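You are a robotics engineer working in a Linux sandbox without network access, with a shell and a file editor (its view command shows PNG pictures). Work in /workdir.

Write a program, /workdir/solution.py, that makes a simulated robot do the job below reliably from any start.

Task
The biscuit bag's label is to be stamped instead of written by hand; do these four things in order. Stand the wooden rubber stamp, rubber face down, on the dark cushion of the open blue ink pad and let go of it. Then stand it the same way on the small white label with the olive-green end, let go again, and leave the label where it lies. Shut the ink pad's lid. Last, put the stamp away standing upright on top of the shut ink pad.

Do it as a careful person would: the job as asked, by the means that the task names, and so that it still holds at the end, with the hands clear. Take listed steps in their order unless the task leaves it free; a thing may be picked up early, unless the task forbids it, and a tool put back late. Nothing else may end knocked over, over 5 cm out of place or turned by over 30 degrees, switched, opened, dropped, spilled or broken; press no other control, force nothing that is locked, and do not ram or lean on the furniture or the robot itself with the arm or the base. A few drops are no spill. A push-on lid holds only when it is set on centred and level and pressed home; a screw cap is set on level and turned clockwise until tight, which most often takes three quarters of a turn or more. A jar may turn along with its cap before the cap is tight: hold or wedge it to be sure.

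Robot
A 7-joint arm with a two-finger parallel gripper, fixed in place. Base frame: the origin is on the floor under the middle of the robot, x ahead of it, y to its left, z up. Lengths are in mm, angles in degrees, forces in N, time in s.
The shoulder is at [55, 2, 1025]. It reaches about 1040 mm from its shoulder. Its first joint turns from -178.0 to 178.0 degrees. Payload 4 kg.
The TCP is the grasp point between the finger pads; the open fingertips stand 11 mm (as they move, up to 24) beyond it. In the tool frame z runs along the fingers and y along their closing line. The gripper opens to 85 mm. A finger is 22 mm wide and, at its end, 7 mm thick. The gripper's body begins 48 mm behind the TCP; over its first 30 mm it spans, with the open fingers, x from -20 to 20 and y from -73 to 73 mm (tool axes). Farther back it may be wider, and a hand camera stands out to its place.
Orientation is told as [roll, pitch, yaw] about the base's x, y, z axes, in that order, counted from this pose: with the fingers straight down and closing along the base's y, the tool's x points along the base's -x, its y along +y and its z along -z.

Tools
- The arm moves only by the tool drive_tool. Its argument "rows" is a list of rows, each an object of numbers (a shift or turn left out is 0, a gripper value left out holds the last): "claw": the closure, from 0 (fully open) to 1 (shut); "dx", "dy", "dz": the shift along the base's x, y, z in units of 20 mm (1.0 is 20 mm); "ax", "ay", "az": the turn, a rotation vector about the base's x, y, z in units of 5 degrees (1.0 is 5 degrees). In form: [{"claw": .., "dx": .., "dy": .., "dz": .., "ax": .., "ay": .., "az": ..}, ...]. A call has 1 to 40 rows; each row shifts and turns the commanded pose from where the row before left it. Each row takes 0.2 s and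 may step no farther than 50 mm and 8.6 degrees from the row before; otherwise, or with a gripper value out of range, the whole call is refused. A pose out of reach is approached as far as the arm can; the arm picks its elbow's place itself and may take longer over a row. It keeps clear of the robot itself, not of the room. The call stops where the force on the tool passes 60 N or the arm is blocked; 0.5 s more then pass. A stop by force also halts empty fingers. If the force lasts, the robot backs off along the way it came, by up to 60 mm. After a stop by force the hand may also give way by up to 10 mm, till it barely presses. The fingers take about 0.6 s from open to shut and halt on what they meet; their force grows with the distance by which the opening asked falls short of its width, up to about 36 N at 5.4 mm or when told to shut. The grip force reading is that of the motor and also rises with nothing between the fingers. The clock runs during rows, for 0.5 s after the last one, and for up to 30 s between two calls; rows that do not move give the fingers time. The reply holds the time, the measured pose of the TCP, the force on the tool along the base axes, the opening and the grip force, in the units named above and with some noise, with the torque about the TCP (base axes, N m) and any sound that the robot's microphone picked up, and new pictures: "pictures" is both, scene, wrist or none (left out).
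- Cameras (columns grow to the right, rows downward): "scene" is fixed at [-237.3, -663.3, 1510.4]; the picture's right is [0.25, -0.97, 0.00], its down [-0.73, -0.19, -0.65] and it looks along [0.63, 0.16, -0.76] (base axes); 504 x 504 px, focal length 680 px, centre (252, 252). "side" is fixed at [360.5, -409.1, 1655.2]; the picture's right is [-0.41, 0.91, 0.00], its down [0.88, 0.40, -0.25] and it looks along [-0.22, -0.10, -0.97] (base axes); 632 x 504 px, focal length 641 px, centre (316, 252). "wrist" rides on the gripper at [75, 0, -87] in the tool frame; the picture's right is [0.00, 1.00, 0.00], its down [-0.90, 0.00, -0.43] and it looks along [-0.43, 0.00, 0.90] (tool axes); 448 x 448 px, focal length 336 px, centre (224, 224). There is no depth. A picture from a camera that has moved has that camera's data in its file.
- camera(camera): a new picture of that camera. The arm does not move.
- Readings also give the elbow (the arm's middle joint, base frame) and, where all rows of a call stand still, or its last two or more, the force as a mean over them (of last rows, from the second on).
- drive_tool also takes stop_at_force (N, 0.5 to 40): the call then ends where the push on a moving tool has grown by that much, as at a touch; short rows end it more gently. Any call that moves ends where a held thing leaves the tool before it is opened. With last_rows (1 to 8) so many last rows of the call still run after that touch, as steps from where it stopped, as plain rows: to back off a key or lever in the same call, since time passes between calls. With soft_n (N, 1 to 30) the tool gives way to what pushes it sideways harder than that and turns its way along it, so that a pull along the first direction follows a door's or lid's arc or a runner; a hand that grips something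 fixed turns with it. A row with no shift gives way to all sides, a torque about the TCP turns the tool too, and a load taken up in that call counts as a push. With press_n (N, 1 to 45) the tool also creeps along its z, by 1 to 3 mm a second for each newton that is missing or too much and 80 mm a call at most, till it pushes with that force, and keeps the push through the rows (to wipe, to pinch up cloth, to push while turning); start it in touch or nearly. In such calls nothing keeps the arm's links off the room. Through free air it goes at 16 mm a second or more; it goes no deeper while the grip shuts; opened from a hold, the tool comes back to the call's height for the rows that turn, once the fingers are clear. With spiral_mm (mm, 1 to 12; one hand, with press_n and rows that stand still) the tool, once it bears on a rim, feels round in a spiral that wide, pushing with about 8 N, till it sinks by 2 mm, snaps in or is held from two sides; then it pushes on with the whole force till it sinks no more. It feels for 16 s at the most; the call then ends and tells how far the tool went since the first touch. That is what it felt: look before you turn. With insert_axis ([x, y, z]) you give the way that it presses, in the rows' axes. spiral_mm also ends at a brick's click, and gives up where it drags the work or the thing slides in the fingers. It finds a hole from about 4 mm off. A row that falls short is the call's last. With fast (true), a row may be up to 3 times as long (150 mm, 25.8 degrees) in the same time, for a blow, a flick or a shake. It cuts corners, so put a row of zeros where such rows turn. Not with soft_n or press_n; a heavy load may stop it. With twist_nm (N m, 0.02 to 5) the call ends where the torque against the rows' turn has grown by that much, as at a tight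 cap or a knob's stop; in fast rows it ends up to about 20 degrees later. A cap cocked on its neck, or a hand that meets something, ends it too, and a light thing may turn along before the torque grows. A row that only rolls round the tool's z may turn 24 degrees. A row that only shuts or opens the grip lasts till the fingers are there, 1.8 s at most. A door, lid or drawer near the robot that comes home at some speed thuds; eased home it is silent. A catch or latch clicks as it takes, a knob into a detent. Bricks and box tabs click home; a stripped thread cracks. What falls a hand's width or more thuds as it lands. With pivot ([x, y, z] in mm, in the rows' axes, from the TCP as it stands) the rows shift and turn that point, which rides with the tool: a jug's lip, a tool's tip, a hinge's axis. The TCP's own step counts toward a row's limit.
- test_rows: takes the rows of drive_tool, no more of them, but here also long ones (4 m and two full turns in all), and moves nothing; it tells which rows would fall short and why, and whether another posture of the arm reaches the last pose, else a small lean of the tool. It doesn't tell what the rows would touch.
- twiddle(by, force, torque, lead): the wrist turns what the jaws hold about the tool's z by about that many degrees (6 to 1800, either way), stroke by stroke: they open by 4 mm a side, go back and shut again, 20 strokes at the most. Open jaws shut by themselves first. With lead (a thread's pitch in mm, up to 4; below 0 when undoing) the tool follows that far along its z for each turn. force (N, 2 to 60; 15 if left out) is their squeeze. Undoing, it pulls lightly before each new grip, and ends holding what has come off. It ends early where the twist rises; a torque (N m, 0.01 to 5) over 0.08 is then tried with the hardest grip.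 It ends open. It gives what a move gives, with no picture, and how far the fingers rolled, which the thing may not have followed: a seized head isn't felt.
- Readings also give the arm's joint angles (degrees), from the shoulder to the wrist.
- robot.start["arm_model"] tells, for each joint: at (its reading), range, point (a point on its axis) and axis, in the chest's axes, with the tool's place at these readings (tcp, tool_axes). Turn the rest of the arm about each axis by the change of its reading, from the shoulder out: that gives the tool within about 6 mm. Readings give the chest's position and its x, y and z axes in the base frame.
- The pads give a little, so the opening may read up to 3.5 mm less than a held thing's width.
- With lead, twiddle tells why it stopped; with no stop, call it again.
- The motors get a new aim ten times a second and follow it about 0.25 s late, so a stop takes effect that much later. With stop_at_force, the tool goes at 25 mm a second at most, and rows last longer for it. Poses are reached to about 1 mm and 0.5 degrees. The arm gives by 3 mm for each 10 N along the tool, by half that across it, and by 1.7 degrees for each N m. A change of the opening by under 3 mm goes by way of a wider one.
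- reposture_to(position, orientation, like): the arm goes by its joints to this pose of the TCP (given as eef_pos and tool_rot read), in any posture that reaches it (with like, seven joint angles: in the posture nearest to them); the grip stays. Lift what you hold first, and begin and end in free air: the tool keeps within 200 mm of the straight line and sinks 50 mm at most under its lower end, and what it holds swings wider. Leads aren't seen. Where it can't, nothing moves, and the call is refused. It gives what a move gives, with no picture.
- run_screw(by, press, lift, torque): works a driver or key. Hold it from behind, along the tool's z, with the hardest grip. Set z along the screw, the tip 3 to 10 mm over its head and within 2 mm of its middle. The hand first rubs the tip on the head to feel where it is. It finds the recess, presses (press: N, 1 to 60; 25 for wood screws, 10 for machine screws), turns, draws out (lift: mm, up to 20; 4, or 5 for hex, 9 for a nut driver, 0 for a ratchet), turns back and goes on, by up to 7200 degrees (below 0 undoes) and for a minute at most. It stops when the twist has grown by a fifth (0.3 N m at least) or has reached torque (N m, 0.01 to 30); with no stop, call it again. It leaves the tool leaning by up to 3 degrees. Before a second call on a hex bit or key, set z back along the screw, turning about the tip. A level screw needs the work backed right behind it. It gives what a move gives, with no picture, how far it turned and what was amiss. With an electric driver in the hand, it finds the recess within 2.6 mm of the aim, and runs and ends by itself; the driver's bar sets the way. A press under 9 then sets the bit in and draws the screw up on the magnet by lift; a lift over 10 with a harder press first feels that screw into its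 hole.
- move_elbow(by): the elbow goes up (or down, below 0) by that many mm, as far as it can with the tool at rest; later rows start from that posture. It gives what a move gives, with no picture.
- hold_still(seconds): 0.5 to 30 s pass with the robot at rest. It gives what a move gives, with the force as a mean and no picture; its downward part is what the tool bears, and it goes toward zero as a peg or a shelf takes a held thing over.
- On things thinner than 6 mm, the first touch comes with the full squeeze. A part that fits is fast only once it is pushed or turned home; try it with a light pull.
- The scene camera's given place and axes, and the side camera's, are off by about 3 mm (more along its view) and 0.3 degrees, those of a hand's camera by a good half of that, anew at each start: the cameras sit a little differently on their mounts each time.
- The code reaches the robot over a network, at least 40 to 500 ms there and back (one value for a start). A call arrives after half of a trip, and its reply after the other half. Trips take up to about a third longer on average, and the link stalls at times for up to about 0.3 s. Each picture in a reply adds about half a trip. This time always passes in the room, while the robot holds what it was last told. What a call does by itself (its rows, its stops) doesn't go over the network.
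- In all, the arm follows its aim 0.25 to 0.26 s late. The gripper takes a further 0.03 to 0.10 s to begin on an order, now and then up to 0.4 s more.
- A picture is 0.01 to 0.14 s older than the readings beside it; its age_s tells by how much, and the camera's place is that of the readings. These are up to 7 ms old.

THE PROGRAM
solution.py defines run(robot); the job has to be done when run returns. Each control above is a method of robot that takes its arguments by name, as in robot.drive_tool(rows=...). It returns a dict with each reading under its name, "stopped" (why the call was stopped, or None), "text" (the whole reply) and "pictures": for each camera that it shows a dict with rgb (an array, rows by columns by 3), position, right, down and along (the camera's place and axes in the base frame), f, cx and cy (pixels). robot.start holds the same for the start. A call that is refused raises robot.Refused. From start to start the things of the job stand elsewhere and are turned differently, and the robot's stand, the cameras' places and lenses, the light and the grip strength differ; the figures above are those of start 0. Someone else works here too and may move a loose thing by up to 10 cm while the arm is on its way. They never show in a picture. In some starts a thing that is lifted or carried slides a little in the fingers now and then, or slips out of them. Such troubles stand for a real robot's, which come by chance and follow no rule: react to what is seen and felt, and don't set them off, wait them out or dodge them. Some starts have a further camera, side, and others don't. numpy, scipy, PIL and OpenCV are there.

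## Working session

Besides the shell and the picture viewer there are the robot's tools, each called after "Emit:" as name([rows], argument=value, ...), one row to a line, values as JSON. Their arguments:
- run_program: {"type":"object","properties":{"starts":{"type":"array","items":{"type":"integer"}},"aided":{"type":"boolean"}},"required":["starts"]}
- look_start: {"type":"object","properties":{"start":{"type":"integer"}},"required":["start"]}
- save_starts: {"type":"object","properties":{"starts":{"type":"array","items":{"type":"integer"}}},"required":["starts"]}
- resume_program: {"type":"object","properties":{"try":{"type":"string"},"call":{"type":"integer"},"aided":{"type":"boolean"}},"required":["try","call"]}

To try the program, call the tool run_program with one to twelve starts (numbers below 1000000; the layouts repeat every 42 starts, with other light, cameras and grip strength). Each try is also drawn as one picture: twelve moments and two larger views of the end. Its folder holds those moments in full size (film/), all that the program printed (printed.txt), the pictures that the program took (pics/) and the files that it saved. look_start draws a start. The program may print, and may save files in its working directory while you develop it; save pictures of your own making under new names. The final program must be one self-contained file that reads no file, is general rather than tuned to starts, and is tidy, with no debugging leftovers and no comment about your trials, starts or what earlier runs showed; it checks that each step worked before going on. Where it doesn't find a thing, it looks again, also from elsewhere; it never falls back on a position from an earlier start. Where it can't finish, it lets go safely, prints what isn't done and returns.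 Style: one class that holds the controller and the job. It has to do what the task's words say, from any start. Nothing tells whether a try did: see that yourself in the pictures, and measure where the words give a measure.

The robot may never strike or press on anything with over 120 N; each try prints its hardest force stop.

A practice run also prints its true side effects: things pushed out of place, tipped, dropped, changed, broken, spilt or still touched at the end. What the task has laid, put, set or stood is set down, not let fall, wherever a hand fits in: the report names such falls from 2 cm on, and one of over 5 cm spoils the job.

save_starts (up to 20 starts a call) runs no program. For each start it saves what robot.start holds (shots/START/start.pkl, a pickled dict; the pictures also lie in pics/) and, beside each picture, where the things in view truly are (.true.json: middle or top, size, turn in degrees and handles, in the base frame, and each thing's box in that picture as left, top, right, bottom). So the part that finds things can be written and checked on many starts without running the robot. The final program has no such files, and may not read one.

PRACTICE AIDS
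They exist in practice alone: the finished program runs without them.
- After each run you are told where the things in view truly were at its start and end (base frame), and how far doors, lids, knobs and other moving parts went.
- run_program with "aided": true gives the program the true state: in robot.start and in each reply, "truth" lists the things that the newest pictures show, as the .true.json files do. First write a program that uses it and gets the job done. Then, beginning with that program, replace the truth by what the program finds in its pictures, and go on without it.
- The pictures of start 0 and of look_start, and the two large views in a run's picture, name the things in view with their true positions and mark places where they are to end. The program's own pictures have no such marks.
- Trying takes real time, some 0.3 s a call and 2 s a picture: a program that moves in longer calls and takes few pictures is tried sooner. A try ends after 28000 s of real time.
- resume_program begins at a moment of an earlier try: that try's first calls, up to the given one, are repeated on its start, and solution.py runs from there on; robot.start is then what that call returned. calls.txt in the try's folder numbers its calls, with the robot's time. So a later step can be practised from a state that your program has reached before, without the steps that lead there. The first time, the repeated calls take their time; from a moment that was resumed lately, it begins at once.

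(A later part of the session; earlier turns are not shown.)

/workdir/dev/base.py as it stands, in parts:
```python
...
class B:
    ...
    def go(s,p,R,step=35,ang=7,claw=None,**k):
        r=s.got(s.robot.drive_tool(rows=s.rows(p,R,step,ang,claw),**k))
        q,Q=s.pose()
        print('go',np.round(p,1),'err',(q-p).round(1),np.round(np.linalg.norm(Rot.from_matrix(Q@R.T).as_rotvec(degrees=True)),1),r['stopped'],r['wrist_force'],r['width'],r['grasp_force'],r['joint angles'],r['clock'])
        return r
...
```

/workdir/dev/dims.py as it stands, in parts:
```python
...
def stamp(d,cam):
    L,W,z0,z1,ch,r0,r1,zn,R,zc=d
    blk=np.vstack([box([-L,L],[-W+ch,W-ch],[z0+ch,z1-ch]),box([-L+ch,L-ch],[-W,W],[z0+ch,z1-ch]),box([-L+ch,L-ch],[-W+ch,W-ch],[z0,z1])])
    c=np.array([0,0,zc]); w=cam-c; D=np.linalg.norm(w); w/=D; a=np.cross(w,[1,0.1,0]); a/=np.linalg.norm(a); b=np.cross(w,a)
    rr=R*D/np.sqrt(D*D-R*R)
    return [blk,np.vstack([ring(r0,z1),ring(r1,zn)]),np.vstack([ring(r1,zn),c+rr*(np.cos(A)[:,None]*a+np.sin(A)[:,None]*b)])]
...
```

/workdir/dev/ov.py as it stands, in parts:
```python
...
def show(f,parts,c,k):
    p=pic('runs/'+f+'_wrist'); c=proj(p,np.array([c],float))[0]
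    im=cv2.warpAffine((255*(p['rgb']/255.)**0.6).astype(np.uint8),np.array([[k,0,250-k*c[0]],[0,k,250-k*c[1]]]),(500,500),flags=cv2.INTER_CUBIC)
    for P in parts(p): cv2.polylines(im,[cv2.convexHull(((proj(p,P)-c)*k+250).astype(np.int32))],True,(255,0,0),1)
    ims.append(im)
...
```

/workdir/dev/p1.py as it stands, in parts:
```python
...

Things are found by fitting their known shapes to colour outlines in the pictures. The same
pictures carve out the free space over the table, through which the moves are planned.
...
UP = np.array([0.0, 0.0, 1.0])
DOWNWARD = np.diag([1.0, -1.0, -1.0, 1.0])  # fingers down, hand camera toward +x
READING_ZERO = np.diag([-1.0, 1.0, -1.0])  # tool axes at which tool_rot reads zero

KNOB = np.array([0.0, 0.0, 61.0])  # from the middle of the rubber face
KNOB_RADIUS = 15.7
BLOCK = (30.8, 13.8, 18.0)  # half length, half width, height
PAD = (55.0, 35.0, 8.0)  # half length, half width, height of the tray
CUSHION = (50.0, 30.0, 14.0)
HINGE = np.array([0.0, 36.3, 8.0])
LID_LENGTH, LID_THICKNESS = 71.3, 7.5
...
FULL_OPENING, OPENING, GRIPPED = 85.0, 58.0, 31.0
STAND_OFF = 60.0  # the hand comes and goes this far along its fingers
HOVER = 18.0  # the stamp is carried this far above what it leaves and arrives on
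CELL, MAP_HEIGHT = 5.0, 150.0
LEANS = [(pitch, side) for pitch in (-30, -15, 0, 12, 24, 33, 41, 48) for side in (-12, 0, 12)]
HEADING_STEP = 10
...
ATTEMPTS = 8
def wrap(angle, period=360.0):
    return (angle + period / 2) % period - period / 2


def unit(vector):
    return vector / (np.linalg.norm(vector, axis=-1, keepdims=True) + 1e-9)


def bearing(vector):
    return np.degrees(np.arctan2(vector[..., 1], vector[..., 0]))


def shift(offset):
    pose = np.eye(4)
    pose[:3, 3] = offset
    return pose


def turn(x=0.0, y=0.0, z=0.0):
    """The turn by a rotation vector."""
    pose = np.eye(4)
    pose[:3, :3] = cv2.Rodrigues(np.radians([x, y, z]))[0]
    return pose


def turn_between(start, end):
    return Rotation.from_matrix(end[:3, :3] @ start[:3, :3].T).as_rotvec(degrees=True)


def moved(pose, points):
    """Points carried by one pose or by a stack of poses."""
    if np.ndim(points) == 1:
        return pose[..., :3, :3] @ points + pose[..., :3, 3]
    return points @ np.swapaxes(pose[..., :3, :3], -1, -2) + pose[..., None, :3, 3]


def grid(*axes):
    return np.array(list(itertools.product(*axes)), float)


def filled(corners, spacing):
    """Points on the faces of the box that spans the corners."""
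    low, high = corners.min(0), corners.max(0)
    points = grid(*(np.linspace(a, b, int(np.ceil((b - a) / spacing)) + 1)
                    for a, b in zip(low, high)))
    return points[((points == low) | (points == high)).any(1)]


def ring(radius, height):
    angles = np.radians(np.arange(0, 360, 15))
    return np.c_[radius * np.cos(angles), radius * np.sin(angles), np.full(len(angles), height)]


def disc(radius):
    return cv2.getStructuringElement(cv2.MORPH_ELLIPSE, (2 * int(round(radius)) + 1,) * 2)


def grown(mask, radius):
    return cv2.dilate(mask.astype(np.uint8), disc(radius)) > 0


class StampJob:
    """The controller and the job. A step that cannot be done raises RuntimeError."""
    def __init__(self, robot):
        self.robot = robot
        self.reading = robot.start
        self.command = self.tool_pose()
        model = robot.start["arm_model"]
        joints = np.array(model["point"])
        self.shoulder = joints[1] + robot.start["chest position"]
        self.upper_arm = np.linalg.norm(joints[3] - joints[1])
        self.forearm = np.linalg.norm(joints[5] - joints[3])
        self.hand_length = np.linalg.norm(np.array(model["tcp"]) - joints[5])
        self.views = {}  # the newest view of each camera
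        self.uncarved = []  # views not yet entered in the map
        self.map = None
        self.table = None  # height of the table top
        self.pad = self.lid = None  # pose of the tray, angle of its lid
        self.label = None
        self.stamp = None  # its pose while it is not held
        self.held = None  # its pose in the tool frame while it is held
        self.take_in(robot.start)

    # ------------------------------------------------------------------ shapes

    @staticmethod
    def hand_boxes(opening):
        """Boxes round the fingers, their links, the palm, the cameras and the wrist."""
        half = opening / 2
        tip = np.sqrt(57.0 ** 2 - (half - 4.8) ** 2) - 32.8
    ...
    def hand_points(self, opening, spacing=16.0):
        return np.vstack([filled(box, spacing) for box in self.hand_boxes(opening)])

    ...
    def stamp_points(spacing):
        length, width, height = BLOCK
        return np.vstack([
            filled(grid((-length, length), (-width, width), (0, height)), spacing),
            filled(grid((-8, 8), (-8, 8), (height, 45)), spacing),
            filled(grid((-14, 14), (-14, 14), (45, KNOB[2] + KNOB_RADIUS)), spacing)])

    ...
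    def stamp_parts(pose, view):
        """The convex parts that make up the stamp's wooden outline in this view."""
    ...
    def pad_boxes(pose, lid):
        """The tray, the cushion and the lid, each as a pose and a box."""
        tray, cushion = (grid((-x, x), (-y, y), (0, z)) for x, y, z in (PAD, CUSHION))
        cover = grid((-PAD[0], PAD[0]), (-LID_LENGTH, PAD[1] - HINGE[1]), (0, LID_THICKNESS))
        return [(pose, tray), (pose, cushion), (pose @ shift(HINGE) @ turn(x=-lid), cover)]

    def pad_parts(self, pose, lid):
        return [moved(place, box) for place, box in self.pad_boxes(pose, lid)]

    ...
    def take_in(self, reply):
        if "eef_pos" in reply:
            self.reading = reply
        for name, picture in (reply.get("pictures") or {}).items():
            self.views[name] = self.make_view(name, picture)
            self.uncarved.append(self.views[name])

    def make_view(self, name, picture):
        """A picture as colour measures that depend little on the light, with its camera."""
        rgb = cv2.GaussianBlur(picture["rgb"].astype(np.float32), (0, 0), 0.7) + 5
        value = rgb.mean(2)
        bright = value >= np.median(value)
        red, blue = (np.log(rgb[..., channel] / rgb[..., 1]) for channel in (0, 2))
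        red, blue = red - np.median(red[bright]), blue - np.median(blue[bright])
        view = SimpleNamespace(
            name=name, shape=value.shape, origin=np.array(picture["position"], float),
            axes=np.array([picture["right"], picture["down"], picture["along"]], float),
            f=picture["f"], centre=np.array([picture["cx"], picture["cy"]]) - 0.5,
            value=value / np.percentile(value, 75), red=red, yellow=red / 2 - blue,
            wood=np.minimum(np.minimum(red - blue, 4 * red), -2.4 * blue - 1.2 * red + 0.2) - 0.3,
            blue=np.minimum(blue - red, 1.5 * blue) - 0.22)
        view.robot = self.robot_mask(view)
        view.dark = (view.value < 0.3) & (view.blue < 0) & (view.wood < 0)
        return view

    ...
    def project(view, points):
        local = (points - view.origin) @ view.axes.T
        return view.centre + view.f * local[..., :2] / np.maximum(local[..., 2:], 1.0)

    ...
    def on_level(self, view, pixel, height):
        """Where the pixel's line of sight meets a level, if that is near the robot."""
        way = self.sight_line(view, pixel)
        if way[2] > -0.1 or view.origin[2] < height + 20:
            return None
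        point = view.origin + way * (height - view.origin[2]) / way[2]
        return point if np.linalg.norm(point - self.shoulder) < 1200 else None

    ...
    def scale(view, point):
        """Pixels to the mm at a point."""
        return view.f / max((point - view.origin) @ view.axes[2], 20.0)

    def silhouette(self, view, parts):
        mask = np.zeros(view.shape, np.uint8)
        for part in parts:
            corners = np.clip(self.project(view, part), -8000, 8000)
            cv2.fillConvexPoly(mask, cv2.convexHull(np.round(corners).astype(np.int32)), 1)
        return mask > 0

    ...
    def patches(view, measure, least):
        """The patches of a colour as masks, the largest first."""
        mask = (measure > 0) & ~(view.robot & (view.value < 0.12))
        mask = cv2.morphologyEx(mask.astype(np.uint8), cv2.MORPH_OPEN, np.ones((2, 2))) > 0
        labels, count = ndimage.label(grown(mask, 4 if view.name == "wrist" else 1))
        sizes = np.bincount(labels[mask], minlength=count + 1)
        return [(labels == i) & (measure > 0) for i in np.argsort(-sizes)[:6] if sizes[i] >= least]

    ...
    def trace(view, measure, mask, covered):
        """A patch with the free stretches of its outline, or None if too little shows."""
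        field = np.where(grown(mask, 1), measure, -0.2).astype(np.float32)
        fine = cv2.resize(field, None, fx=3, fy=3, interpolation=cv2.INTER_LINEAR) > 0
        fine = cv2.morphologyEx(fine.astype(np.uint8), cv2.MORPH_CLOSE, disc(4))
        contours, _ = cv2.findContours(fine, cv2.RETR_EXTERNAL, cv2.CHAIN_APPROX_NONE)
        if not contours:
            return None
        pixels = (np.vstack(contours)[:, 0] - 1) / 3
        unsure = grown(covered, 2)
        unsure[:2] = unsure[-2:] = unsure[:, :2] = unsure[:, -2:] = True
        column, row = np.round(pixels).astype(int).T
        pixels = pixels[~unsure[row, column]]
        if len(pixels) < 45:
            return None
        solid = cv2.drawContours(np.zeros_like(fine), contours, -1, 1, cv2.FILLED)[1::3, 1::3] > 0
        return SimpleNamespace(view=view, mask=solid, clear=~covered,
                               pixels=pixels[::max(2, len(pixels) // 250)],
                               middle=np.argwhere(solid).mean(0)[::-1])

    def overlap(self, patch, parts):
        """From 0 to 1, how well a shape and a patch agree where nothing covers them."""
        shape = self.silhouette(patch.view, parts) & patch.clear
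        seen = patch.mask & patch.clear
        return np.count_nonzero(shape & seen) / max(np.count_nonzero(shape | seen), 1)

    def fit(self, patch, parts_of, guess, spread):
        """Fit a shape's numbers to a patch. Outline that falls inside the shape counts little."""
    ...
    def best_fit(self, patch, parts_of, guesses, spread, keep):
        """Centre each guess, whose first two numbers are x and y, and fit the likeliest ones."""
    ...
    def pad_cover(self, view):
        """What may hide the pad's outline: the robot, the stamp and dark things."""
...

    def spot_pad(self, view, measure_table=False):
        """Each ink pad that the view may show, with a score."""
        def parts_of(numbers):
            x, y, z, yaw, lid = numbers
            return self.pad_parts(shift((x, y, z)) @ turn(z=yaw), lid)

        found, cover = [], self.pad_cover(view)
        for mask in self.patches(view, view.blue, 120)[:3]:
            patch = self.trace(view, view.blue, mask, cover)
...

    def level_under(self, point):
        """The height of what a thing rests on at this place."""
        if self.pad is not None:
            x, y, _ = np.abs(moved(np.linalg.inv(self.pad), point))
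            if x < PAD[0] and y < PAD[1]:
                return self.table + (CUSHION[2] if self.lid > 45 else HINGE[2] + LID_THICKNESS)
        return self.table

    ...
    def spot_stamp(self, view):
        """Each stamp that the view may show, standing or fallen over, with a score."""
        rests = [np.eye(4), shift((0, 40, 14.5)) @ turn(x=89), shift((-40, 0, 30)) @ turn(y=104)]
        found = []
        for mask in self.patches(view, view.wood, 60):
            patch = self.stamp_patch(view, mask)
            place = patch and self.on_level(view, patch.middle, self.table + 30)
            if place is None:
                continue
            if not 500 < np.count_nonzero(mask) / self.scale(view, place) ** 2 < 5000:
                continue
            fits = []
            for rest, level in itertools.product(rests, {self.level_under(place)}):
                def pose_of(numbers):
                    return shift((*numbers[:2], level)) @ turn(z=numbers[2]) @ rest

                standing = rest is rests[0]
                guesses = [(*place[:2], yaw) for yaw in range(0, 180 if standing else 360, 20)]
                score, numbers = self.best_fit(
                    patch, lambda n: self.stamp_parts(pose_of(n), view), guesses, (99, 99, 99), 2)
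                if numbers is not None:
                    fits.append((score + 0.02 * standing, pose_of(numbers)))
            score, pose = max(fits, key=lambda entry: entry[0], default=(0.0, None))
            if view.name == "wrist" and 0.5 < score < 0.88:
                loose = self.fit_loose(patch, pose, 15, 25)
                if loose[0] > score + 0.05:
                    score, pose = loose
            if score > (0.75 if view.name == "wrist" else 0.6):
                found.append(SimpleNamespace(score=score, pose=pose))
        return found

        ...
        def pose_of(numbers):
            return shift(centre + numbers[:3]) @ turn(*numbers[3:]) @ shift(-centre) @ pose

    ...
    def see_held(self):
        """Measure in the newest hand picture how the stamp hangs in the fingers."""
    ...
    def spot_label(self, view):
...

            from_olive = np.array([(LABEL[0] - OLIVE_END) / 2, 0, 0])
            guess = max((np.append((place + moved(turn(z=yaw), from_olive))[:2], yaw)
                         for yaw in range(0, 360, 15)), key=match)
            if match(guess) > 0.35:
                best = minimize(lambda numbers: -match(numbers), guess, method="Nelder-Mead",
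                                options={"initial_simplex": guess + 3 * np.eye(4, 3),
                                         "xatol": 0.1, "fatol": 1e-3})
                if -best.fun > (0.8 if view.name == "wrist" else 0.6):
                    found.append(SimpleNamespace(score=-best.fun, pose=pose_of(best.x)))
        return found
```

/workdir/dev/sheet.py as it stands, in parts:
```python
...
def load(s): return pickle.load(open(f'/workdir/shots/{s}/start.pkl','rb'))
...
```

View /workdir/dev/a.png

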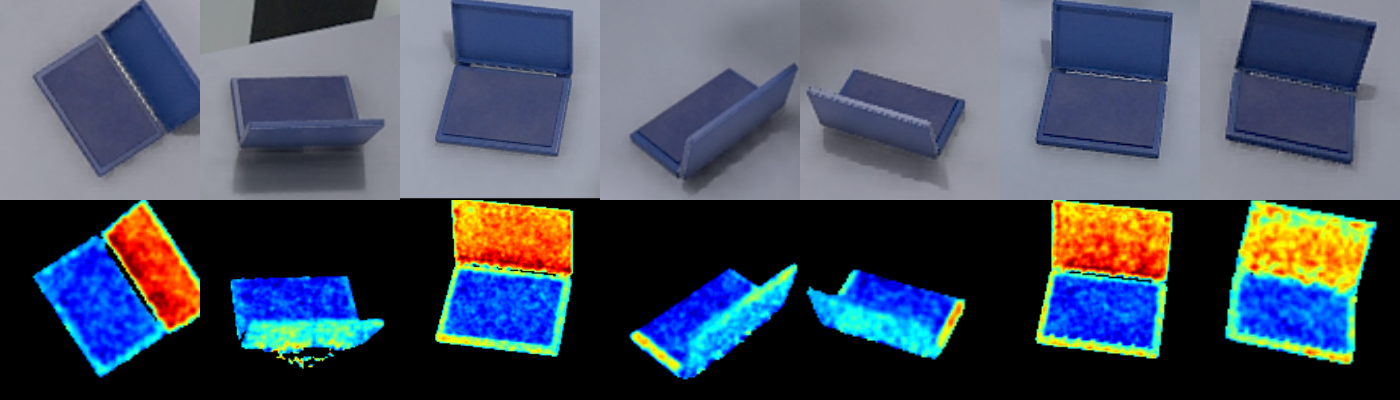

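```bash
cd /workdir; python3 - <<'E'
s=open('dev/p1.py').read()
def rep(a,b,n=1):
    global s
    assert s.count(a)>=1,a
    s=s.replace(a,b)
rep('''        self.table = None  # height of the table top
''','''        self.table = self.command[2, 3] - 220  # a first guess, until the ink pad gives its height
        self.table_measured = False
''')
rep('''        self.take_in(robot.start)
''','''        self.take_in(robot.start)
        eye = self.views["wrist"]
        self.eye = shift(eye.origin)  # the hand camera in the tool frame
        self.eye[:3, :3] = eye.axes.T
        self.eye = np.linalg.inv(self.command) @ self.eye
        self.attitudes = np.array([[turn(z=heading) @ turn(x=side, y=-pitch) @ DOWNWARD
                                    for pitch, side in LEANS] for heading in HEADINGS])
''')
rep('''        view.dark = (view''','''        view.cushion = (view.blue > 0) & (-red < 0.27 * blue)
        view.dark = (view''')
rep('''        return SimpleNamespace(view=view, mask=solid, clear=~covered,
''','''        return SimpleNamespace(view=view, mask=solid, clear=~covered, cushion=None,
''')
rep('''        return np.count_nonzero(shape & seen) / max(np.count_nonzero(shape | seen), 1)
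''','''        agreed = np.count_nonzero(shape & seen)
        if patch.cushion is not None:
            _, cushion, lid = parts
            expected = self.silhouette(patch.view, [cushion[1::2]])
            if (patch.view.origin - lid[0]) @ (lid[1] - lid[0]) > 0:  # the lid's outside shows
                expected &= ~self.silhouette(patch.view, [lid])
            agreed -= 0.4 * np.count_nonzero(expected & ~patch.cushion & seen)
            agreed -= 0.1 * np.count_nonzero(~expected & patch.cushion & seen)
        return agreed / max(np.count_nonzero(shape | seen), 1)

    def shown(self, patch, parts):
        """The share of a shape that lies in the picture with nothing in front of it."""
        points = np.vstack([(part[:, None] + part[None]).reshape(-1, 3)[::7] / 2 for part in parts])
        column, row = np.round(self.project(patch.view, points)).T
        return ndimage.map_coordinates(patch.clear.astype(np.uint8), [row, column], order=0).mean()
''')
a=s.index('    def spot_pad'); b=s.index('    def level_under')
s=s[:a]+'''    def spot_pad(self, view):
        """Each ink pad that the view may show. The first ones also measure the table's height."""
        def parts_of(numbers):
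            x, y, z, yaw, lid = numbers
            return self.pad_parts(shift((x, y, z)) @ turn(z=yaw), lid)

        found, cover = [], self.pad_cover(view)
        spread = (200, 200, 0.05 if self.table_measured else 50, 90, 3 if self.lid is None else 20)
        for mask in self.patches(view, view.blue, 120)[:3]:
            patch = self.trace(view, view.blue, mask, cover)
            if patch is None:
                continue
            patch.cushion = view.cushion
            area = np.count_nonzero(patch.mask)
            place = self.on_level(view, patch.middle, self.table + 20)
            if place is None or area < 1500 * self.scale(view, place) ** 2:
                continue
            lids = (115,) if self.lid is None else (0, 50, 85, 115)
            guesses = [(*place[:2], self.table, yaw, lid)
                       for yaw in range(0, 360, 15) for lid in lids]
            score, numbers = self.best_fit(patch, parts_of, guesses, spread, 4)
            if self.pad is not None and np.linalg.norm(self.pad[:2, 3] - place[:2]) < 90:
                known = (*self.pad[:2, 3], self.table, bearing(self.pad[:3, 0]), self.lid)
                again = self.fit(patch, parts_of, known, spread)
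                if again[0] > score - 0.015:
                    score, numbers = again
            if score > 0.65:
                found.append(SimpleNamespace(
                    score=score, shown=self.shown(patch, parts_of(numbers)), lid=numbers[4],
                    pose=shift(numbers[:3]) @ turn(z=numbers[3])))
        return found

'''+s[b:]
rep('''            if not 500 < np.count_nonzero(mask) / self.scale(view, place) ** 2 < 5000:
                continue
            fits = []
            for rest, level in itertools.product(rests, {self.level_under(place)}):
''','''            area = np.count_nonzero(mask) / self.scale(view, place) ** 2
            hue = np.median(view.red[mask] / (view.yellow - view.red / 2)[mask])
            if not (500 < area < 5000 and 0.5 < hue < 1.0):  # biscuits are yellower
                continue
            fits, level = [], self.level_under(place)
            for rest in rests:
''')
rep('''                found.append(SimpleNamespace(score=score, pose=pose))
''','''                shown = self.shown(patch, self.stamp_parts(pose, view))
                found.append(SimpleNamespace(score=score, shown=shown, pose=pose))
''')
rep('''                if -best.fun > (0.8 if view.name == "wrist" else 0.6):
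                    found.append(SimpleNamespace(score=-best.fun, pose=pose_of(best.x)))
''','''                if -best.fun > 0.85:
                    found.append(SimpleNamespace(score=-best.fun, shown=1.0, pose=pose_of(best.x)))
''')
open('dev/p1.py','w').write(s)
E
cat > dev/p2.py <<'E'
    def spot(self, thing, cameras):
        """What the newest pictures of these cameras may show of a thing, the likeliest first."""
        spotter = {"pad": self.spot_pad, "stamp": self.spot_stamp, "label": self.spot_label}[thing]
        found = [sighting for name in cameras if name in self.views
                 for sighting in spotter(self.views[name])]
        return sorted(found, key=lambda sighting: max(0.7 - sighting.shown, 0) - sighting.score)

    def see(self, thing, shown=0.35):
        """Take a thing's pose from the newest hand picture, if that shows it well."""
        for sighting in self.spot(thing, ["wrist"]):
            near = np.linalg.norm(sighting.pose[:3, 3] - self.views["wrist"].origin) < 480
            if near and sighting.shown >= shown and sighting.score > 0.8:
                setattr(self, thing, sighting.pose)
                if thing == "pad":
                    self.lid = sighting.lid
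                    self.table, self.table_measured = sighting.pose[2, 3], True
                return True
        return False

    def fixed_pictures(self):
        names = [name for name in self.views if name != "wrist"]
        for name in names:
            self.take_in(self.robot.camera(camera=name))
        return names

    def search_points(self, thing):
        """Places to look at, in rings round where the thing or the work was last seen."""
        known = [pose for pose in (getattr(self, thing), self.stamp, self.pad) if pose is not None]
        scene = self.views["scene"]
        middle = known[0][:3, 3] if known else self.on_level(scene, scene.centre, self.table)
        middle = np.append((self.command[:3, 3] if middle is None else middle)[:2], self.table)
        points = [middle] + [moved(shift(middle) @ turn(z=angle), np.array([radius, 0.0, 0.0]))
                             for radius, step in ((150, 90), (360, 45))
                             for angle in range(0, 360, step)]
        return [p for p in points if 330 < np.linalg.norm((p - self.shoulder)[:2]) < 950]

    def find(self, thing, fresh=False):
        """Find a thing in any picture, else search for it, and measure it from close by."""
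        points, visited = self.search_points(thing), []
        if fresh:
            self.fixed_pictures()
        for _ in range(len(points) + 6):
            leads = [sighting.pose for sighting in self.spot(thing, list(self.views))
                     if all(np.linalg.norm(sighting.pose[:2, 3] - p[:2]) > 40 for p in visited)]
            if leads:
                visited.append(leads[0][:3, 3])
                if not self.table_measured:
                    self.table = np.clip(leads[0][2, 3], self.table - 60, self.table + 60)
                self.look_at(leads[0][:3, 3], 330 if self.map is None else 280)
            elif points:
                self.look_at(points.pop(0), 400)
            else:
                break
            if self.see(thing, shown=0.85):
                return
            self.fixed_pictures()
        raise RuntimeError(f"the {thing} was not found")

    def look_at(self, point, distance, slant=(0.0, 0.0)):
        """Point the hand camera at a place, from as nearly the given slant as is easy."""
        poses = self.attitudes[:, [side == 0 for _, side in LEANS]].reshape(-1, 4, 4).copy()
        aim = moved(self.eye, distance * unit(np.array([0.0, -0.1, 1.0])))
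        poses[:, :3, 3] = point - poses[:, :3, :3] @ aim
        sights = unit(point - moved(poses, self.eye[:3, 3]))
        body = self.hand_points(FULL_OPENING)
        floor = self.table + (MAP_HEIGHT + 35 if self.table_measured else 200)
        if self.map is None:
            poses[:, :3, 3] -= sights * (np.maximum(floor - poses[:, 2, 3], 0)
                                         / -sights[:, 2])[:, None]
        cost = (self.strain(poses) + self.crowding(poses, body, 40) + self.effort(poses)
                + (np.linalg.norm(sights[:, :2] - slant, axis=1) / 0.25) ** 2)
        if np.isfinite(cost.min()) and self.travel(poses[cost.argmin()], FULL_OPENING):
            return
        self.take_in(self.robot.camera(camera="wrist"))

    # -------------------------------------------------------------- free space

    def open_map(self):
        places = np.array([pose[:3, 3] for pose in (self.pad, self.stamp, self.label)])
        low = np.append(places.min(0)[:2] - 330, self.table + 2 * CELL)
        high = np.append(places.max(0)[:2] + 330, self.table + MAP_HEIGHT)
        shape = np.ceil((high - low) / CELL).astype(int)
        self.map = SimpleNamespace(low=low, shape=shape, distance=None, free=np.zeros(shape, bool),
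                                   suspect=np.zeros(shape, bool), viewed=np.zeros(shape, bool))

    def clutter_masks(self, view):
        """The pixels that show dark, red or thin blue clutter, and those that show none."""
        middle = self.on_level(view, view.centre, self.table + 40)
        size = self.scale(view, middle) if middle is not None else 0.7
        slack = 3 if view.name == "wrist" else 5  # for the error in the camera's given place
        blue = cv2.morphologyEx((view.blue > 0).astype(np.uint8), cv2.MORPH_CLOSE, disc(2 * size))
        pad = cv2.morphologyEx(blue, cv2.MORPH_OPEN, disc(13 * size))
        known = grown(pad, 9 * size) | grown((view.wood > 0) & (view.red < 0.45), 6 * size)
        odd = ((view.dark | (view.blue > 0) | (view.red > 0.45)) & ~known & ~view.robot)
        odd = cv2.morphologyEx(odd.astype(np.uint8), cv2.MORPH_CLOSE, disc(5 * size))
        for contour in cv2.findContours(odd, cv2.RETR_EXTERNAL, cv2.CHAIN_APPROX_SIMPLE)[0]:
            if max(cv2.boundingRect(contour)[2:]) < 220 * size:
                cv2.fillConvexPoly(odd, cv2.convexHull(contour), 1)
        odd = grown(odd, slack)
        return odd & ~view.robot, ~odd & ~known & ~view.robot

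    def update_map(self):
        """Carve out what the new pictures see through. What is left and stands on the table
        is clutter; so is all that no camera has had in view."""
        room = self.map
        for view in self.uncarved:
            cells = np.argwhere(~room.free)
            column, row = np.round(self.project(view, room.low + CELL * cells)).astype(int).T
            inside = (row >= 0) & (row < view.shape[0]) & (column >= 0) & (column < view.shape[1])
            at, cells = (row[inside], column[inside]), tuple(cells[inside].T)
            odd, plain = self.clutter_masks(view)
            room.free[cells] = plain[at]
            room.suspect[cells] |= odd[at]
            room.viewed[cells] |= ~view.robot[at]
        self.uncarved = []
        solid = ~room.free & (room.suspect | ~room.viewed)
        solid[..., 0] = ndimage.binary_opening(solid[..., 0], np.ones((2, 2)))
        for layer in range(1, room.shape[2]):
            below = solid[..., layer - 1]
            solid[..., layer] &= ndimage.binary_dilation(below) if layer % 2 else below
        room.distance = (CELL * ndimage.distance_transform_edt(~solid)).astype(np.float32)

    def clearance(self, points, skip=()):
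        """How far points are from the table, the clutter, the ink pad and the resting stamp."""
        height = points[..., 2] - self.table
        if self.map is None:
            return height - MAP_HEIGHT
        if self.uncarved:
            self.update_map()
        cells = np.clip(np.round((points - self.map.low) / CELL), 0, self.map.shape - 1)
        gap = self.map.distance[tuple(np.moveaxis(cells.astype(np.int32), -1, 0))]
        gap = np.hypot(gap, np.maximum(height - MAP_HEIGHT, 0))
        if "table" not in skip:
            gap = np.minimum(gap, height)
        boxes = [] if "pad" in skip else self.pad_boxes(self.pad, self.lid)
        if "stamp" not in skip and self.stamp is not None:
            length, width, top = BLOCK
            boxes += [(self.stamp, grid((-length, length), (-width, width), (0, top))),
                      (self.stamp, grid((-16, 16), (-16, 16), (top, KNOB[2] + KNOB_RADIUS)))]
        for pose, box in boxes:
            corners = moved(pose, box)
            near = ((points > corners.min(0) - 45) & (points < corners.max(0) + 45)).all(-1)
            local = moved(np.linalg.inv(pose), points[near])
            outside = np.maximum(np.maximum(box.min(0) - local, local - box.max(0)), 0)
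            gap[near] = np.minimum(gap[near], np.linalg.norm(outside, axis=-1))
        return gap

    def crowding(self, poses, body, margin, skip=()):
        """A cost for coming within the margin of anything; infinite at a touch."""
        gap = self.clearance(moved(poses, body), skip).min(-1)
        return np.where(gap < 2, np.inf, 8 * (np.maximum(margin - gap, 0) / margin) ** 2)

    # ----------------------------------------------------------------- the arm

    def tool_pose(self):
        pose = shift(self.reading["eef_pos"])
        angles = Rotation.from_euler("xyz", self.reading["tool_rot"], degrees=True)
        pose[:3, :3] = angles.as_matrix() @ READING_ZERO
        return pose

    def wrist_of(self, poses):
        return moved(poses, -self.hand_length * UP) - self.shoulder

    def roll_of(self, poses):
        """The hand's heading from its natural one, with the camera away from the robot."""
        across, along = poses[..., :3, 0], poses[..., :3, 2]
        level = across + (UP - along) * across[..., 2:] / (along[..., 2:] - 1)
        return wrap(bearing(level) - bearing(self.wrist_of(poses)))

    def present_roll(self):
        last_joint = self.reading["joint angles"][6]
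        return last_joint + wrap(self.roll_of(self.command) - last_joint)

    def strain(self, poses):
        """A cost for nearing the arm's limits, with the elbow up; infinite beyond them."""
        wrist = self.wrist_of(poses)
        span = np.linalg.norm(wrist, axis=-1)
        way = unit(wrist)
        cosine = np.clip((self.forearm ** 2 + span ** 2 - self.upper_arm ** 2)
                         / (2 * self.forearm * span), -1, 1)[..., None]
        forearm = way * cosine - unit(UP - way * way[..., 2:]) * np.sqrt(1 - cosine ** 2)
        along = poses[..., :3, 2]
        bend = np.degrees(np.arccos(np.clip((forearm * along).sum(-1), -1, 1)))
        hinge = unit(np.cross(along, forearm))
        twist = np.degrees(np.arccos(np.clip((hinge * poses[..., :3, 1]).sum(-1), -1, 1)))
        twist = np.maximum(twist, np.abs(self.roll_of(poses)))
        slack = self.upper_arm + self.forearm - span
        cost = sum(np.maximum(excess, 0) ** 2 for excess in (
            (55 - slack) / 30, (bend - 90) / 15, (28 - bend) / 12, (twist - 110) / 35))
        return np.where((slack < 12) | (span < 300) | (bend > 112) | (twist > 162), np.inf, cost)

    def effort(self, poses):
        """A small cost for rolling the hand far from where it is."""
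        return np.abs(self.roll_of(poses) - self.present_roll()) / 250

    def sweep(self, start, goal, start_roll):
        """A function that gives the poses at fractions of the way, and the angle turned.
        The hand rolls the way that keeps its last joint off its stops."""
        bearings = [bearing(self.wrist_of(pose)) for pose in (start, goal)]
        headings = np.array([bearings[0] + start_roll, bearings[0] + self.roll_of(goal)
                             + wrap(bearings[1] - bearings[0])])
        leans = np.array([turn_between(DOWNWARD, turn(z=-heading) @ pose)
                          for heading, pose in zip(headings, (start, goal))])

        def poses_at(fractions):
            return np.array([
                shift(mix @ [start[:3, 3], goal[:3, 3]]) @ turn(z=mix @ headings)
                @ turn(*(mix @ leans)) @ DOWNWARD for mix in np.c_[1 - fractions, fractions]])

        return poses_at, abs(headings[1] - headings[0]) + np.linalg.norm(leans[1] - leans[0])

    def straight(self, goal, step):
        poses_at, angle = self.sweep(self.command, goal, self.present_roll())
        length = np.linalg.norm(goal[:3, 3] - self.command[:3, 3])
        count = int(np.ceil(max(length / step, angle / 5, 1)))
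        return poses_at(np.arange(1, count + 1) / count)

    def route(self, goal, body, carrying):
        """Poses that lead to the goal round or over all that is in the way, or None."""
        poses_at, angle = self.sweep(self.command, goal, self.present_roll())
        way = goal[:3, 3] - self.command[:3, 3]
        count = int(np.ceil(max(np.linalg.norm(way) / 20, angle / 10, 1)))
        line = poses_at(np.arange(count + 1) / count)
        heading = bearing(way if np.hypot(*way[:2]) > 10 else self.wrist_of(goal))
        sideways, lifts = np.arange(-140, 141, 20), np.arange(0, 211, 14)
        offsets = moved(turn(z=heading), grid([0], sideways, lifts))
        gap, strain = np.zeros((2, count + 1, len(offsets)))
        for i, pose in enumerate(line):
            points = moved(pose, body)
            points = points[points[:, 2] < max(self.table + MAP_HEIGHT, points[:, 2].min()) + 40]
            gap[i] = self.clearance(points + offsets[:, None]).min(1)
            strain[i] = self.strain(np.array([shift(offset) @ pose for offset in offsets]))
        first = len(sideways) // 2 * len(lifts)
        last = first + count * len(offsets)
        least = min(8, gap.flat[first], gap.flat[last]) - 2
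        margin = 30 if carrying else 40
        cost = (1 + 30 * (np.maximum(margin - gap, 0) / margin) ** 2 + np.minimum(strain, 30)
                + 1000 * (gap < least) + (offsets[:, 2] / 30 if carrying else 0)).ravel()
        places = (line[:, None, :3, 3] + offsets).reshape(-1, 3)
        nodes = np.arange(len(cost)).reshape(count + 1, len(sideways), len(lifts))
        around = np.pad(nodes, 1, constant_values=-1)
        pairs = np.hstack([[nodes.ravel(), np.roll(around, move, (0, 1, 2))[1:-1, 1:-1, 1:-1].ravel()]
                           for move in itertools.product((-1, 0), (-1, 0, 1), (-1, 0, 1))])
        a, b = pairs[:, (pairs[1] >= 0) & (pairs[0] != pairs[1])]
        lengths = np.hypot(np.linalg.norm(places[a] - places[b], axis=1),
                           (b // len(offsets) - a // len(offsets)) * 2 * angle / count) + 1
        graph = sparse.csr_matrix((lengths * (cost[a] + cost[b]), (a, b)), (len(cost),) * 2)
        before = dijkstra(graph, indices=first, return_predecessors=True)[1]
        path = [last]
        while path[-1] != first:
            path.append(before[path[-1]])
        path = np.array(path[::-1])
        if gap.flat[path].min() < least:
            return None
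        marks = np.c_[path // len(offsets) / count, offsets[path % len(offsets)]]
        marks[1:-1] = (marks[:-2] + 2 * marks[1:-1] + marks[2:]) / 4
        steps = np.diff(marks, axis=0)
        pace, spin = (14, 5) if carrying else (28, 7)
        rows = np.r_[0, np.cumsum(np.maximum(
            np.linalg.norm(steps[:, :1] * way + steps[:, 1:], axis=1) / pace,
            steps[:, 0] * angle / spin) + 1e-6)]
        speeds = np.r_[0.3, 0.65, np.ones(max(int(np.ceil(rows[-1])) - 1, 0)), 0.65, 0.3]
        ticks = np.cumsum(speeds) / speeds.sum() * rows[-1]
        marks = np.array([np.interp(ticks, rows, column) for column in marks.T]).T
        poses = poses_at(marks[:, 0])
        poses[:, :3, 3] += marks[:, 1:]
        return poses

    def drive(self, poses, opening=None, picture=False, **options):
        """Run through the poses and come to rest. Gives the reason if the arm was stopped."""
        chain = [self.command, *poses, poses[-1]]
        rows = [dict(zip(("dx", "dy", "dz", "ax", "ay", "az"),
                         map(float, np.r_[(b - a)[:3, 3] / 20, turn_between(a, b) / 5])))
                for a, b in zip(chain, chain[1:])]
        if opening is not None:
            rows[0]["claw"] = 1 - opening / FULL_OPENING
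        stopped = None
        while rows and not stopped:
            batch, rows = rows[:40], rows[40:]
            shown = {"pictures": "wrist"} if picture and not rows else {}
            reply = self.robot.drive_tool(rows=batch, **options, **shown)
            self.take_in(reply)
            stopped = reply["stopped"]
        astray = np.linalg.norm(self.tool_pose()[:3, 3] - chain[-1][:3, 3]) > 4
        self.command = self.tool_pose() if stopped or astray else chain[-1]
        if picture and (stopped or rows):
            self.take_in(self.robot.camera(camera="wrist"))
        return stopped

    def grip(self, opening):
        self.drive([self.command] * 2, opening)

    def arrived(self, goal):
        return (np.linalg.norm(self.tool_pose()[:3, 3] - goal[:3, 3]) < 5
                and np.linalg.norm(turn_between(self.tool_pose(), goal)) < 4)

    def travel(self, goal, opening=None):
        """Go to the goal through free space and take a hand picture there."""
        carrying = self.held is not None
        body = self.hand_points(self.reading["width"])
        if carrying:
            body = np.vstack([body, moved(self.held, self.stamp_points(12))])
        elif opening is not None and abs(opening - self.reading["width"]) > 10:
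            body = np.vstack([body, self.hand_points(opening)])
        for _ in range(2):
            poses = self.route(goal, body, carrying)
            if poses is None:
                return False
            self.drive(poses, opening, picture=True)
            if carrying and not self.holding():
                return False
            if self.arrived(goal):
                return True
        return False

    def holding(self):
        if self.held is not None and abs(self.reading["width"] - GRIPPED) > 9:
            print("The stamp has left the fingers.")
            self.stamp, self.held = self.tool_pose() @ self.held, None
            self.stamp[2, 3] = self.table
        return self.held is not None

    def back_off(self, picture=True):
        """Draw the open hand back along its fingers."""
        self.drive(self.straight(self.command @ shift(-STAND_OFF * UP), 12), picture=picture)

    # ------------------------------------------------------- moving the stamp

    def seat(self, target):
        """The pose of the stamp standing squarely on the cushion, the label or the lid."""
        if target == "label":
            return self.label
        top = CUSHION[2] if target == "cushion" else HINGE[2] + LID_THICKNESS
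        return self.pad @ shift(top * UP)

    @staticmethod
    def skew_cost(target, skew):
        """A cost for the stamp standing turned from square."""
        skew = np.abs(wrap(skew, 180))
        return np.minimum(skew / 7, 4 + skew / 20) if target == "label" else (skew / 32) ** 2

    def stands_on(self, target):
        offset = moved(np.linalg.inv(self.seat(target)), self.stamp[:3, 3])
        allowed = (7, 7, 8) if target == "label" else (17, 13, 8)
        return self.stamp[2, 2] > 0.985 and (np.abs(offset) < allowed).all()

    @staticmethod
    def grasp_poses(attitudes, knob, depth):
        """Tool poses with the middle of the knob this far beyond the grasp point."""
        poses = np.array(attitudes)
        poses[..., :3, 3] = knob - depth * poses[..., :3, 2]
        return poses

    def grasp_cost(self, poses):
        """How hard it is to come and go at these poses with the fingers open."""
        body = self.hand_points(OPENING)
        lean = np.linalg.norm(poses[..., :2, 2], axis=-1)
        return (np.maximum(self.strain(poses), self.strain(shift(2 * HOVER * UP) @ poses))
                + self.crowding(poses, body, 30, ("stamp", "table"))
                + self.crowding(poses @ shift(-STAND_OFF * UP), body, 30, ("stamp",)) / 2
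                + np.where(moved(poses, body)[..., 2].min(-1) < self.table + 2, np.inf, 0)
                + lean ** 2 + 6 * poses[..., 2, 1] ** 2)

    def plan_transfer(self, target):
        """The grasp on the standing stamp and its skew on the target. On the cushion the skew
        is chosen so that the next move, to the label, is an easy one too."""
        def survey(seat):
            poses = self.grasp_poses(self.attitudes, moved(seat, KNOB), 1)
            return SimpleNamespace(poses=poses, cost=self.grasp_cost(poses),
                                   roll=self.roll_of(poses), yaw=bearing(seat[:3, 0]))

        def links(source, sink, change):
            """The cost of each grasp when the stamp is turned by so much on its way."""
            later = (np.arange(len(HEADINGS)) + round(change / HEADING_STEP)) % len(HEADINGS)
            return source.cost + sink.cost[later] + ((sink.roll[later] - source.roll) / 130) ** 2

        source, sink = survey(self.stamp), survey(self.seat(target))
        source.cost += self.effort(source.poses)
        onward = np.zeros(len(HEADINGS))
        if target == "cushion":
            label = survey(self.label)
            onward = [min(self.skew_cost("label", last)
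                          + links(sink, label, label.yaw + last - sink.yaw - skew).min()
                          for last in HEADINGS) for skew in HEADINGS]
        cost = np.array([links(source, sink, sink.yaw + skew - source.yaw)
                         + self.skew_cost(target, skew) + min(later, 30)
                         for skew, later in zip(HEADINGS, onward)])
        if not np.isfinite(cost.min()):
            return None
        skew, heading, lean = np.unravel_index(cost.argmin(), cost.shape)
        return SimpleNamespace(attitude=source.poses[heading, lean], depth=1, skew=HEADINGS[skew])

    def plan_raising(self):
        """A slanting grasp on the fallen stamp, after which the hand can hold it upright."""
        axis = bearing(self.stamp[:3, 2])
        attitudes = [turn(z=axis + heading + aside) @ turn(y=-pitch) @ DOWNWARD
                     for heading in (0, 180) for aside in (-20, -10, 0, 10, 20)
                     for pitch in range(-60, 61, 10)]
        seat = self.free_spot()
        seats = np.array([seat @ turn(z=yaw) for yaw in range(0, 360, 30)])
        plans = []
        for depth in (8, 13):
            poses = self.grasp_poses(attitudes, moved(self.stamp, KNOB), depth)
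            square = 20 * (poses[:, :3, 1] @ self.stamp[:3, 2]) ** 2 + depth / 10
            for pose, cost in zip(poses, self.grasp_cost(poses) + square):
                if np.isfinite(cost):
                    cost += self.grasp_cost(seats @ np.linalg.inv(self.stamp) @ pose).min()
                    plans.append((cost, SimpleNamespace(attitude=pose, depth=depth, skew=0)))
        cost, plan = min(plans, key=lambda entry: entry[0], default=(np.inf, None))
        return plan if np.isfinite(cost) else None

    def free_spot(self):
        """A pose on the bare table near the stamp, toward the other things, away from all."""
        here = (self.stamp if self.held is None else self.command)[:3, 3]
        inland = (self.pad[:3, 3] + self.label[:3, 3]) / 2
        spots = np.array([shift((here[0] + x, here[1] + y, self.table))
                          for x, y in grid(*[range(-160, 161, 20)] * 2)])
        places = spots[:, :3, 3]
        toward = (places - here)[:, :2] @ unit((inland - here)[:2])
        cost = (self.crowding(spots, np.vstack([ring(45, 12), ring(70, 90)]), 40, ("stamp", "table"))
                + np.linalg.norm((places - here)[:, :2], axis=1) / 100 + np.maximum(-toward, 0) / 30
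                + 50 * (np.linalg.norm(places - self.label[:3, 3], axis=1) < 75)
                + np.maximum(np.linalg.norm((places - self.shoulder)[:, :2], axis=1) - 680, 0) / 50)
        return spots[cost.argmin()]

    def pick(self, plan):
        """Take the stamp by its knob and lift it. Gives up if the stamp is not where it was."""
        def grasp():
            return self.grasp_poses(plan.attitude, moved(self.stamp, KNOB), plan.depth)

        def still_there():
            before = self.stamp
            return (self.see("stamp") and np.linalg.norm(moved(self.stamp - before, KNOB)) < 15
                    and self.stamp[:3, 2] @ before[:3, 2] > 0.9)

        if not (self.travel(grasp() @ shift(-STAND_OFF * UP), OPENING) and still_there()):
            return False
        stopped = self.drive(self.straight(grasp(), 6), picture=True, stop_at_force=6)
        if stopped or not still_there():
            self.back_off()
            return False
        if np.linalg.norm((grasp() - self.command)[:3, 3]) > 1.5:
            self.drive(self.straight(grasp(), 4), stop_at_force=6)
        self.grip(GRIPPED + 7)
        self.grip(0)
        if abs(self.reading["width"] - GRIPPED) > 4:
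            self.grip(OPENING)
            self.back_off()
            return False
        lift = HOVER if self.stamp[2, 2] > 0.9 else 4 * HOVER
        self.held, self.stamp = np.linalg.inv(self.tool_pose()) @ self.stamp, None
        self.drive(self.straight(shift(lift * UP) @ self.command, 5), picture=True)
        if self.holding():
            self.see_held()
        return self.holding()

    def setting_pose(self, seat, target, skew):
        """The tool pose that stands the held stamp on the seat, as near the skew as is easy."""
        skews = skew + HEADINGS
        poses = np.array([seat @ turn(z=angle) for angle in skews]) @ np.linalg.inv(self.held)
        cost = self.grasp_cost(poses) + self.effort(poses)
        if target:
            cost += self.skew_cost(target, skews) + np.abs(wrap(skews - skew)) / 8
        return poses[cost.argmin()] if np.isfinite(cost.min()) else None

    def peeking_pose(self, goal, seat):
        """A pose near the goal from which the hand camera sees the seat past the held stamp."""
        offsets = grid(range(-75, 76, 15), range(-75, 76, 15), (30, 50))
        poses = np.array([shift(offset) @ goal for offset in offsets])
        eye = SimpleNamespace(**vars(self.views["wrist"]))
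        eye.origin, eye.axes = self.eye[:3, 3], self.eye[:3, :3].T
        hidden = grown(self.silhouette(eye, self.stamp_parts(self.held, eye)), 12) | eye.robot
        spots = moved(seat, grid(np.linspace(-28, 28, 8), (-13, 0, 13), [0]))
        pixels = self.project(eye, moved(np.linalg.inv(poses), spots))
        blind = ndimage.map_coordinates(hidden.astype(np.uint8), pixels.T[::-1], order=0, cval=1)
        body = np.vstack([self.hand_points(GRIPPED), moved(self.held, self.stamp_points(12))])
        cost = (12 * blind.mean(0) + self.strain(poses) + self.crowding(poses, body, 25)
                + np.linalg.norm(offsets, axis=1) / 50
                + np.linalg.norm((poses - self.command)[:, :3, 3], axis=1) / 100)
        return poses[cost.argmin()]

    def place(self, target, skew):
        """Carry the stamp over, looking at it and at the target on the way, and set it down."""
        thing = "label" if target == "label" else "pad"
        peeked = False
        for _ in range(ATTEMPTS):
            seat = self.seat(target)
            goal = self.setting_pose(seat, target, skew)
            if goal is None:
                return False
            hover = shift(HOVER * UP) @ goal
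            foot = np.linalg.inv(seat) @ self.tool_pose() @ self.held
            if peeked and np.hypot(*foot[:2, 3]) < 6 and foot[2, 3] < HOVER + 8 and foot[2, 2] > 0.98:
                return self.set_down(goal)
            if not self.travel(hover if peeked else self.peeking_pose(goal, seat)):
                return False
            self.see_held()
            if self.see(thing):
                peeked = np.linalg.norm((self.seat(target) - seat)[:3, 3]) < 15
            elif not peeked or thing == "pad":
                sightings = self.spot(thing, self.fixed_pictures())
                if not sightings or np.linalg.norm((sightings[0].pose - seat)[:2, 3]) < 15:
                    return False
                setattr(self, thing, sightings[0].pose)
                peeked = False
        return False

    def set_down(self, goal):
        """Lower the stamp until it bears, let go and draw back."""
        self.drive(self.straight(shift(9 * UP) @ goal, 4))
        stopped = self.holding() and self.drive(self.straight(shift(-12 * UP) @ goal, 2),
                                                stop_at_force=4)
        if not self.holding():
            return False
        if not stopped or abs(self.tool_pose()[2, 3] - goal[2, 3]) > 10:
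            self.drive(self.straight(shift(HOVER * UP) @ goal, 5))
            return False
        self.stamp, self.held = self.tool_pose() @ self.held, None
        self.grip(OPENING)
        self.back_off()
        return True

    def put_down(self, seats):
        """Stand the held stamp on the first of these seats that works."""
        for seat in seats:
            goal = self.setting_pose(seat, None, 0) if self.holding() else None
            for _ in range(2):
                if goal is not None and self.travel(shift(HOVER * UP) @ goal):
                    self.see_held()
                    goal = self.setting_pose(seat, None, 0)
                    if goal is not None and self.arrived(shift(HOVER * UP) @ goal):
                        break
                else:
                    goal = None
            if goal is not None and self.set_down(goal):
                return

    def transfer(self, target):
        """One attempt to stand the stamp on the target. Tells whether it is seen standing there."""
        standing = self.stamp[2, 2] > 0.9
        plan = self.plan_transfer(target) if standing else self.plan_raising()
        if plan is None:
            for place in (self.stamp, self.seat(target)):
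                self.look_round(place[:3, 3])
            plan = self.plan_transfer(target) if standing else self.plan_raising()
        if plan is None:
            raise RuntimeError(f"there is no clear way to bring the stamp to the {target}")
        origin = self.stamp
        placed = self.pick(plan) and standing and self.place(target, plan.skew)
        if self.holding():
            self.put_down(([origin] if standing else []) + [self.free_spot()])
        if self.holding():
            raise RuntimeError("there is no place to set the stamp down")
        if self.reading["width"] < OPENING - 10:
            self.back_off()
        if not (placed and self.see("stamp")):
            self.find("stamp", fresh=True)
        if placed and self.stands_on(target):
            if target == "label":  # the stamp covers it, so a label in sight has been missed
                return not self.see("label") or self.stands_on(target)
            self.see("pad")
            return self.stands_on(target)
        thing = "label" if target == "label" else "pad"
        if thing == "pad" or np.linalg.norm((self.stamp - self.label)[:2, 3]) > 60:
            self.find(thing, fresh=True)
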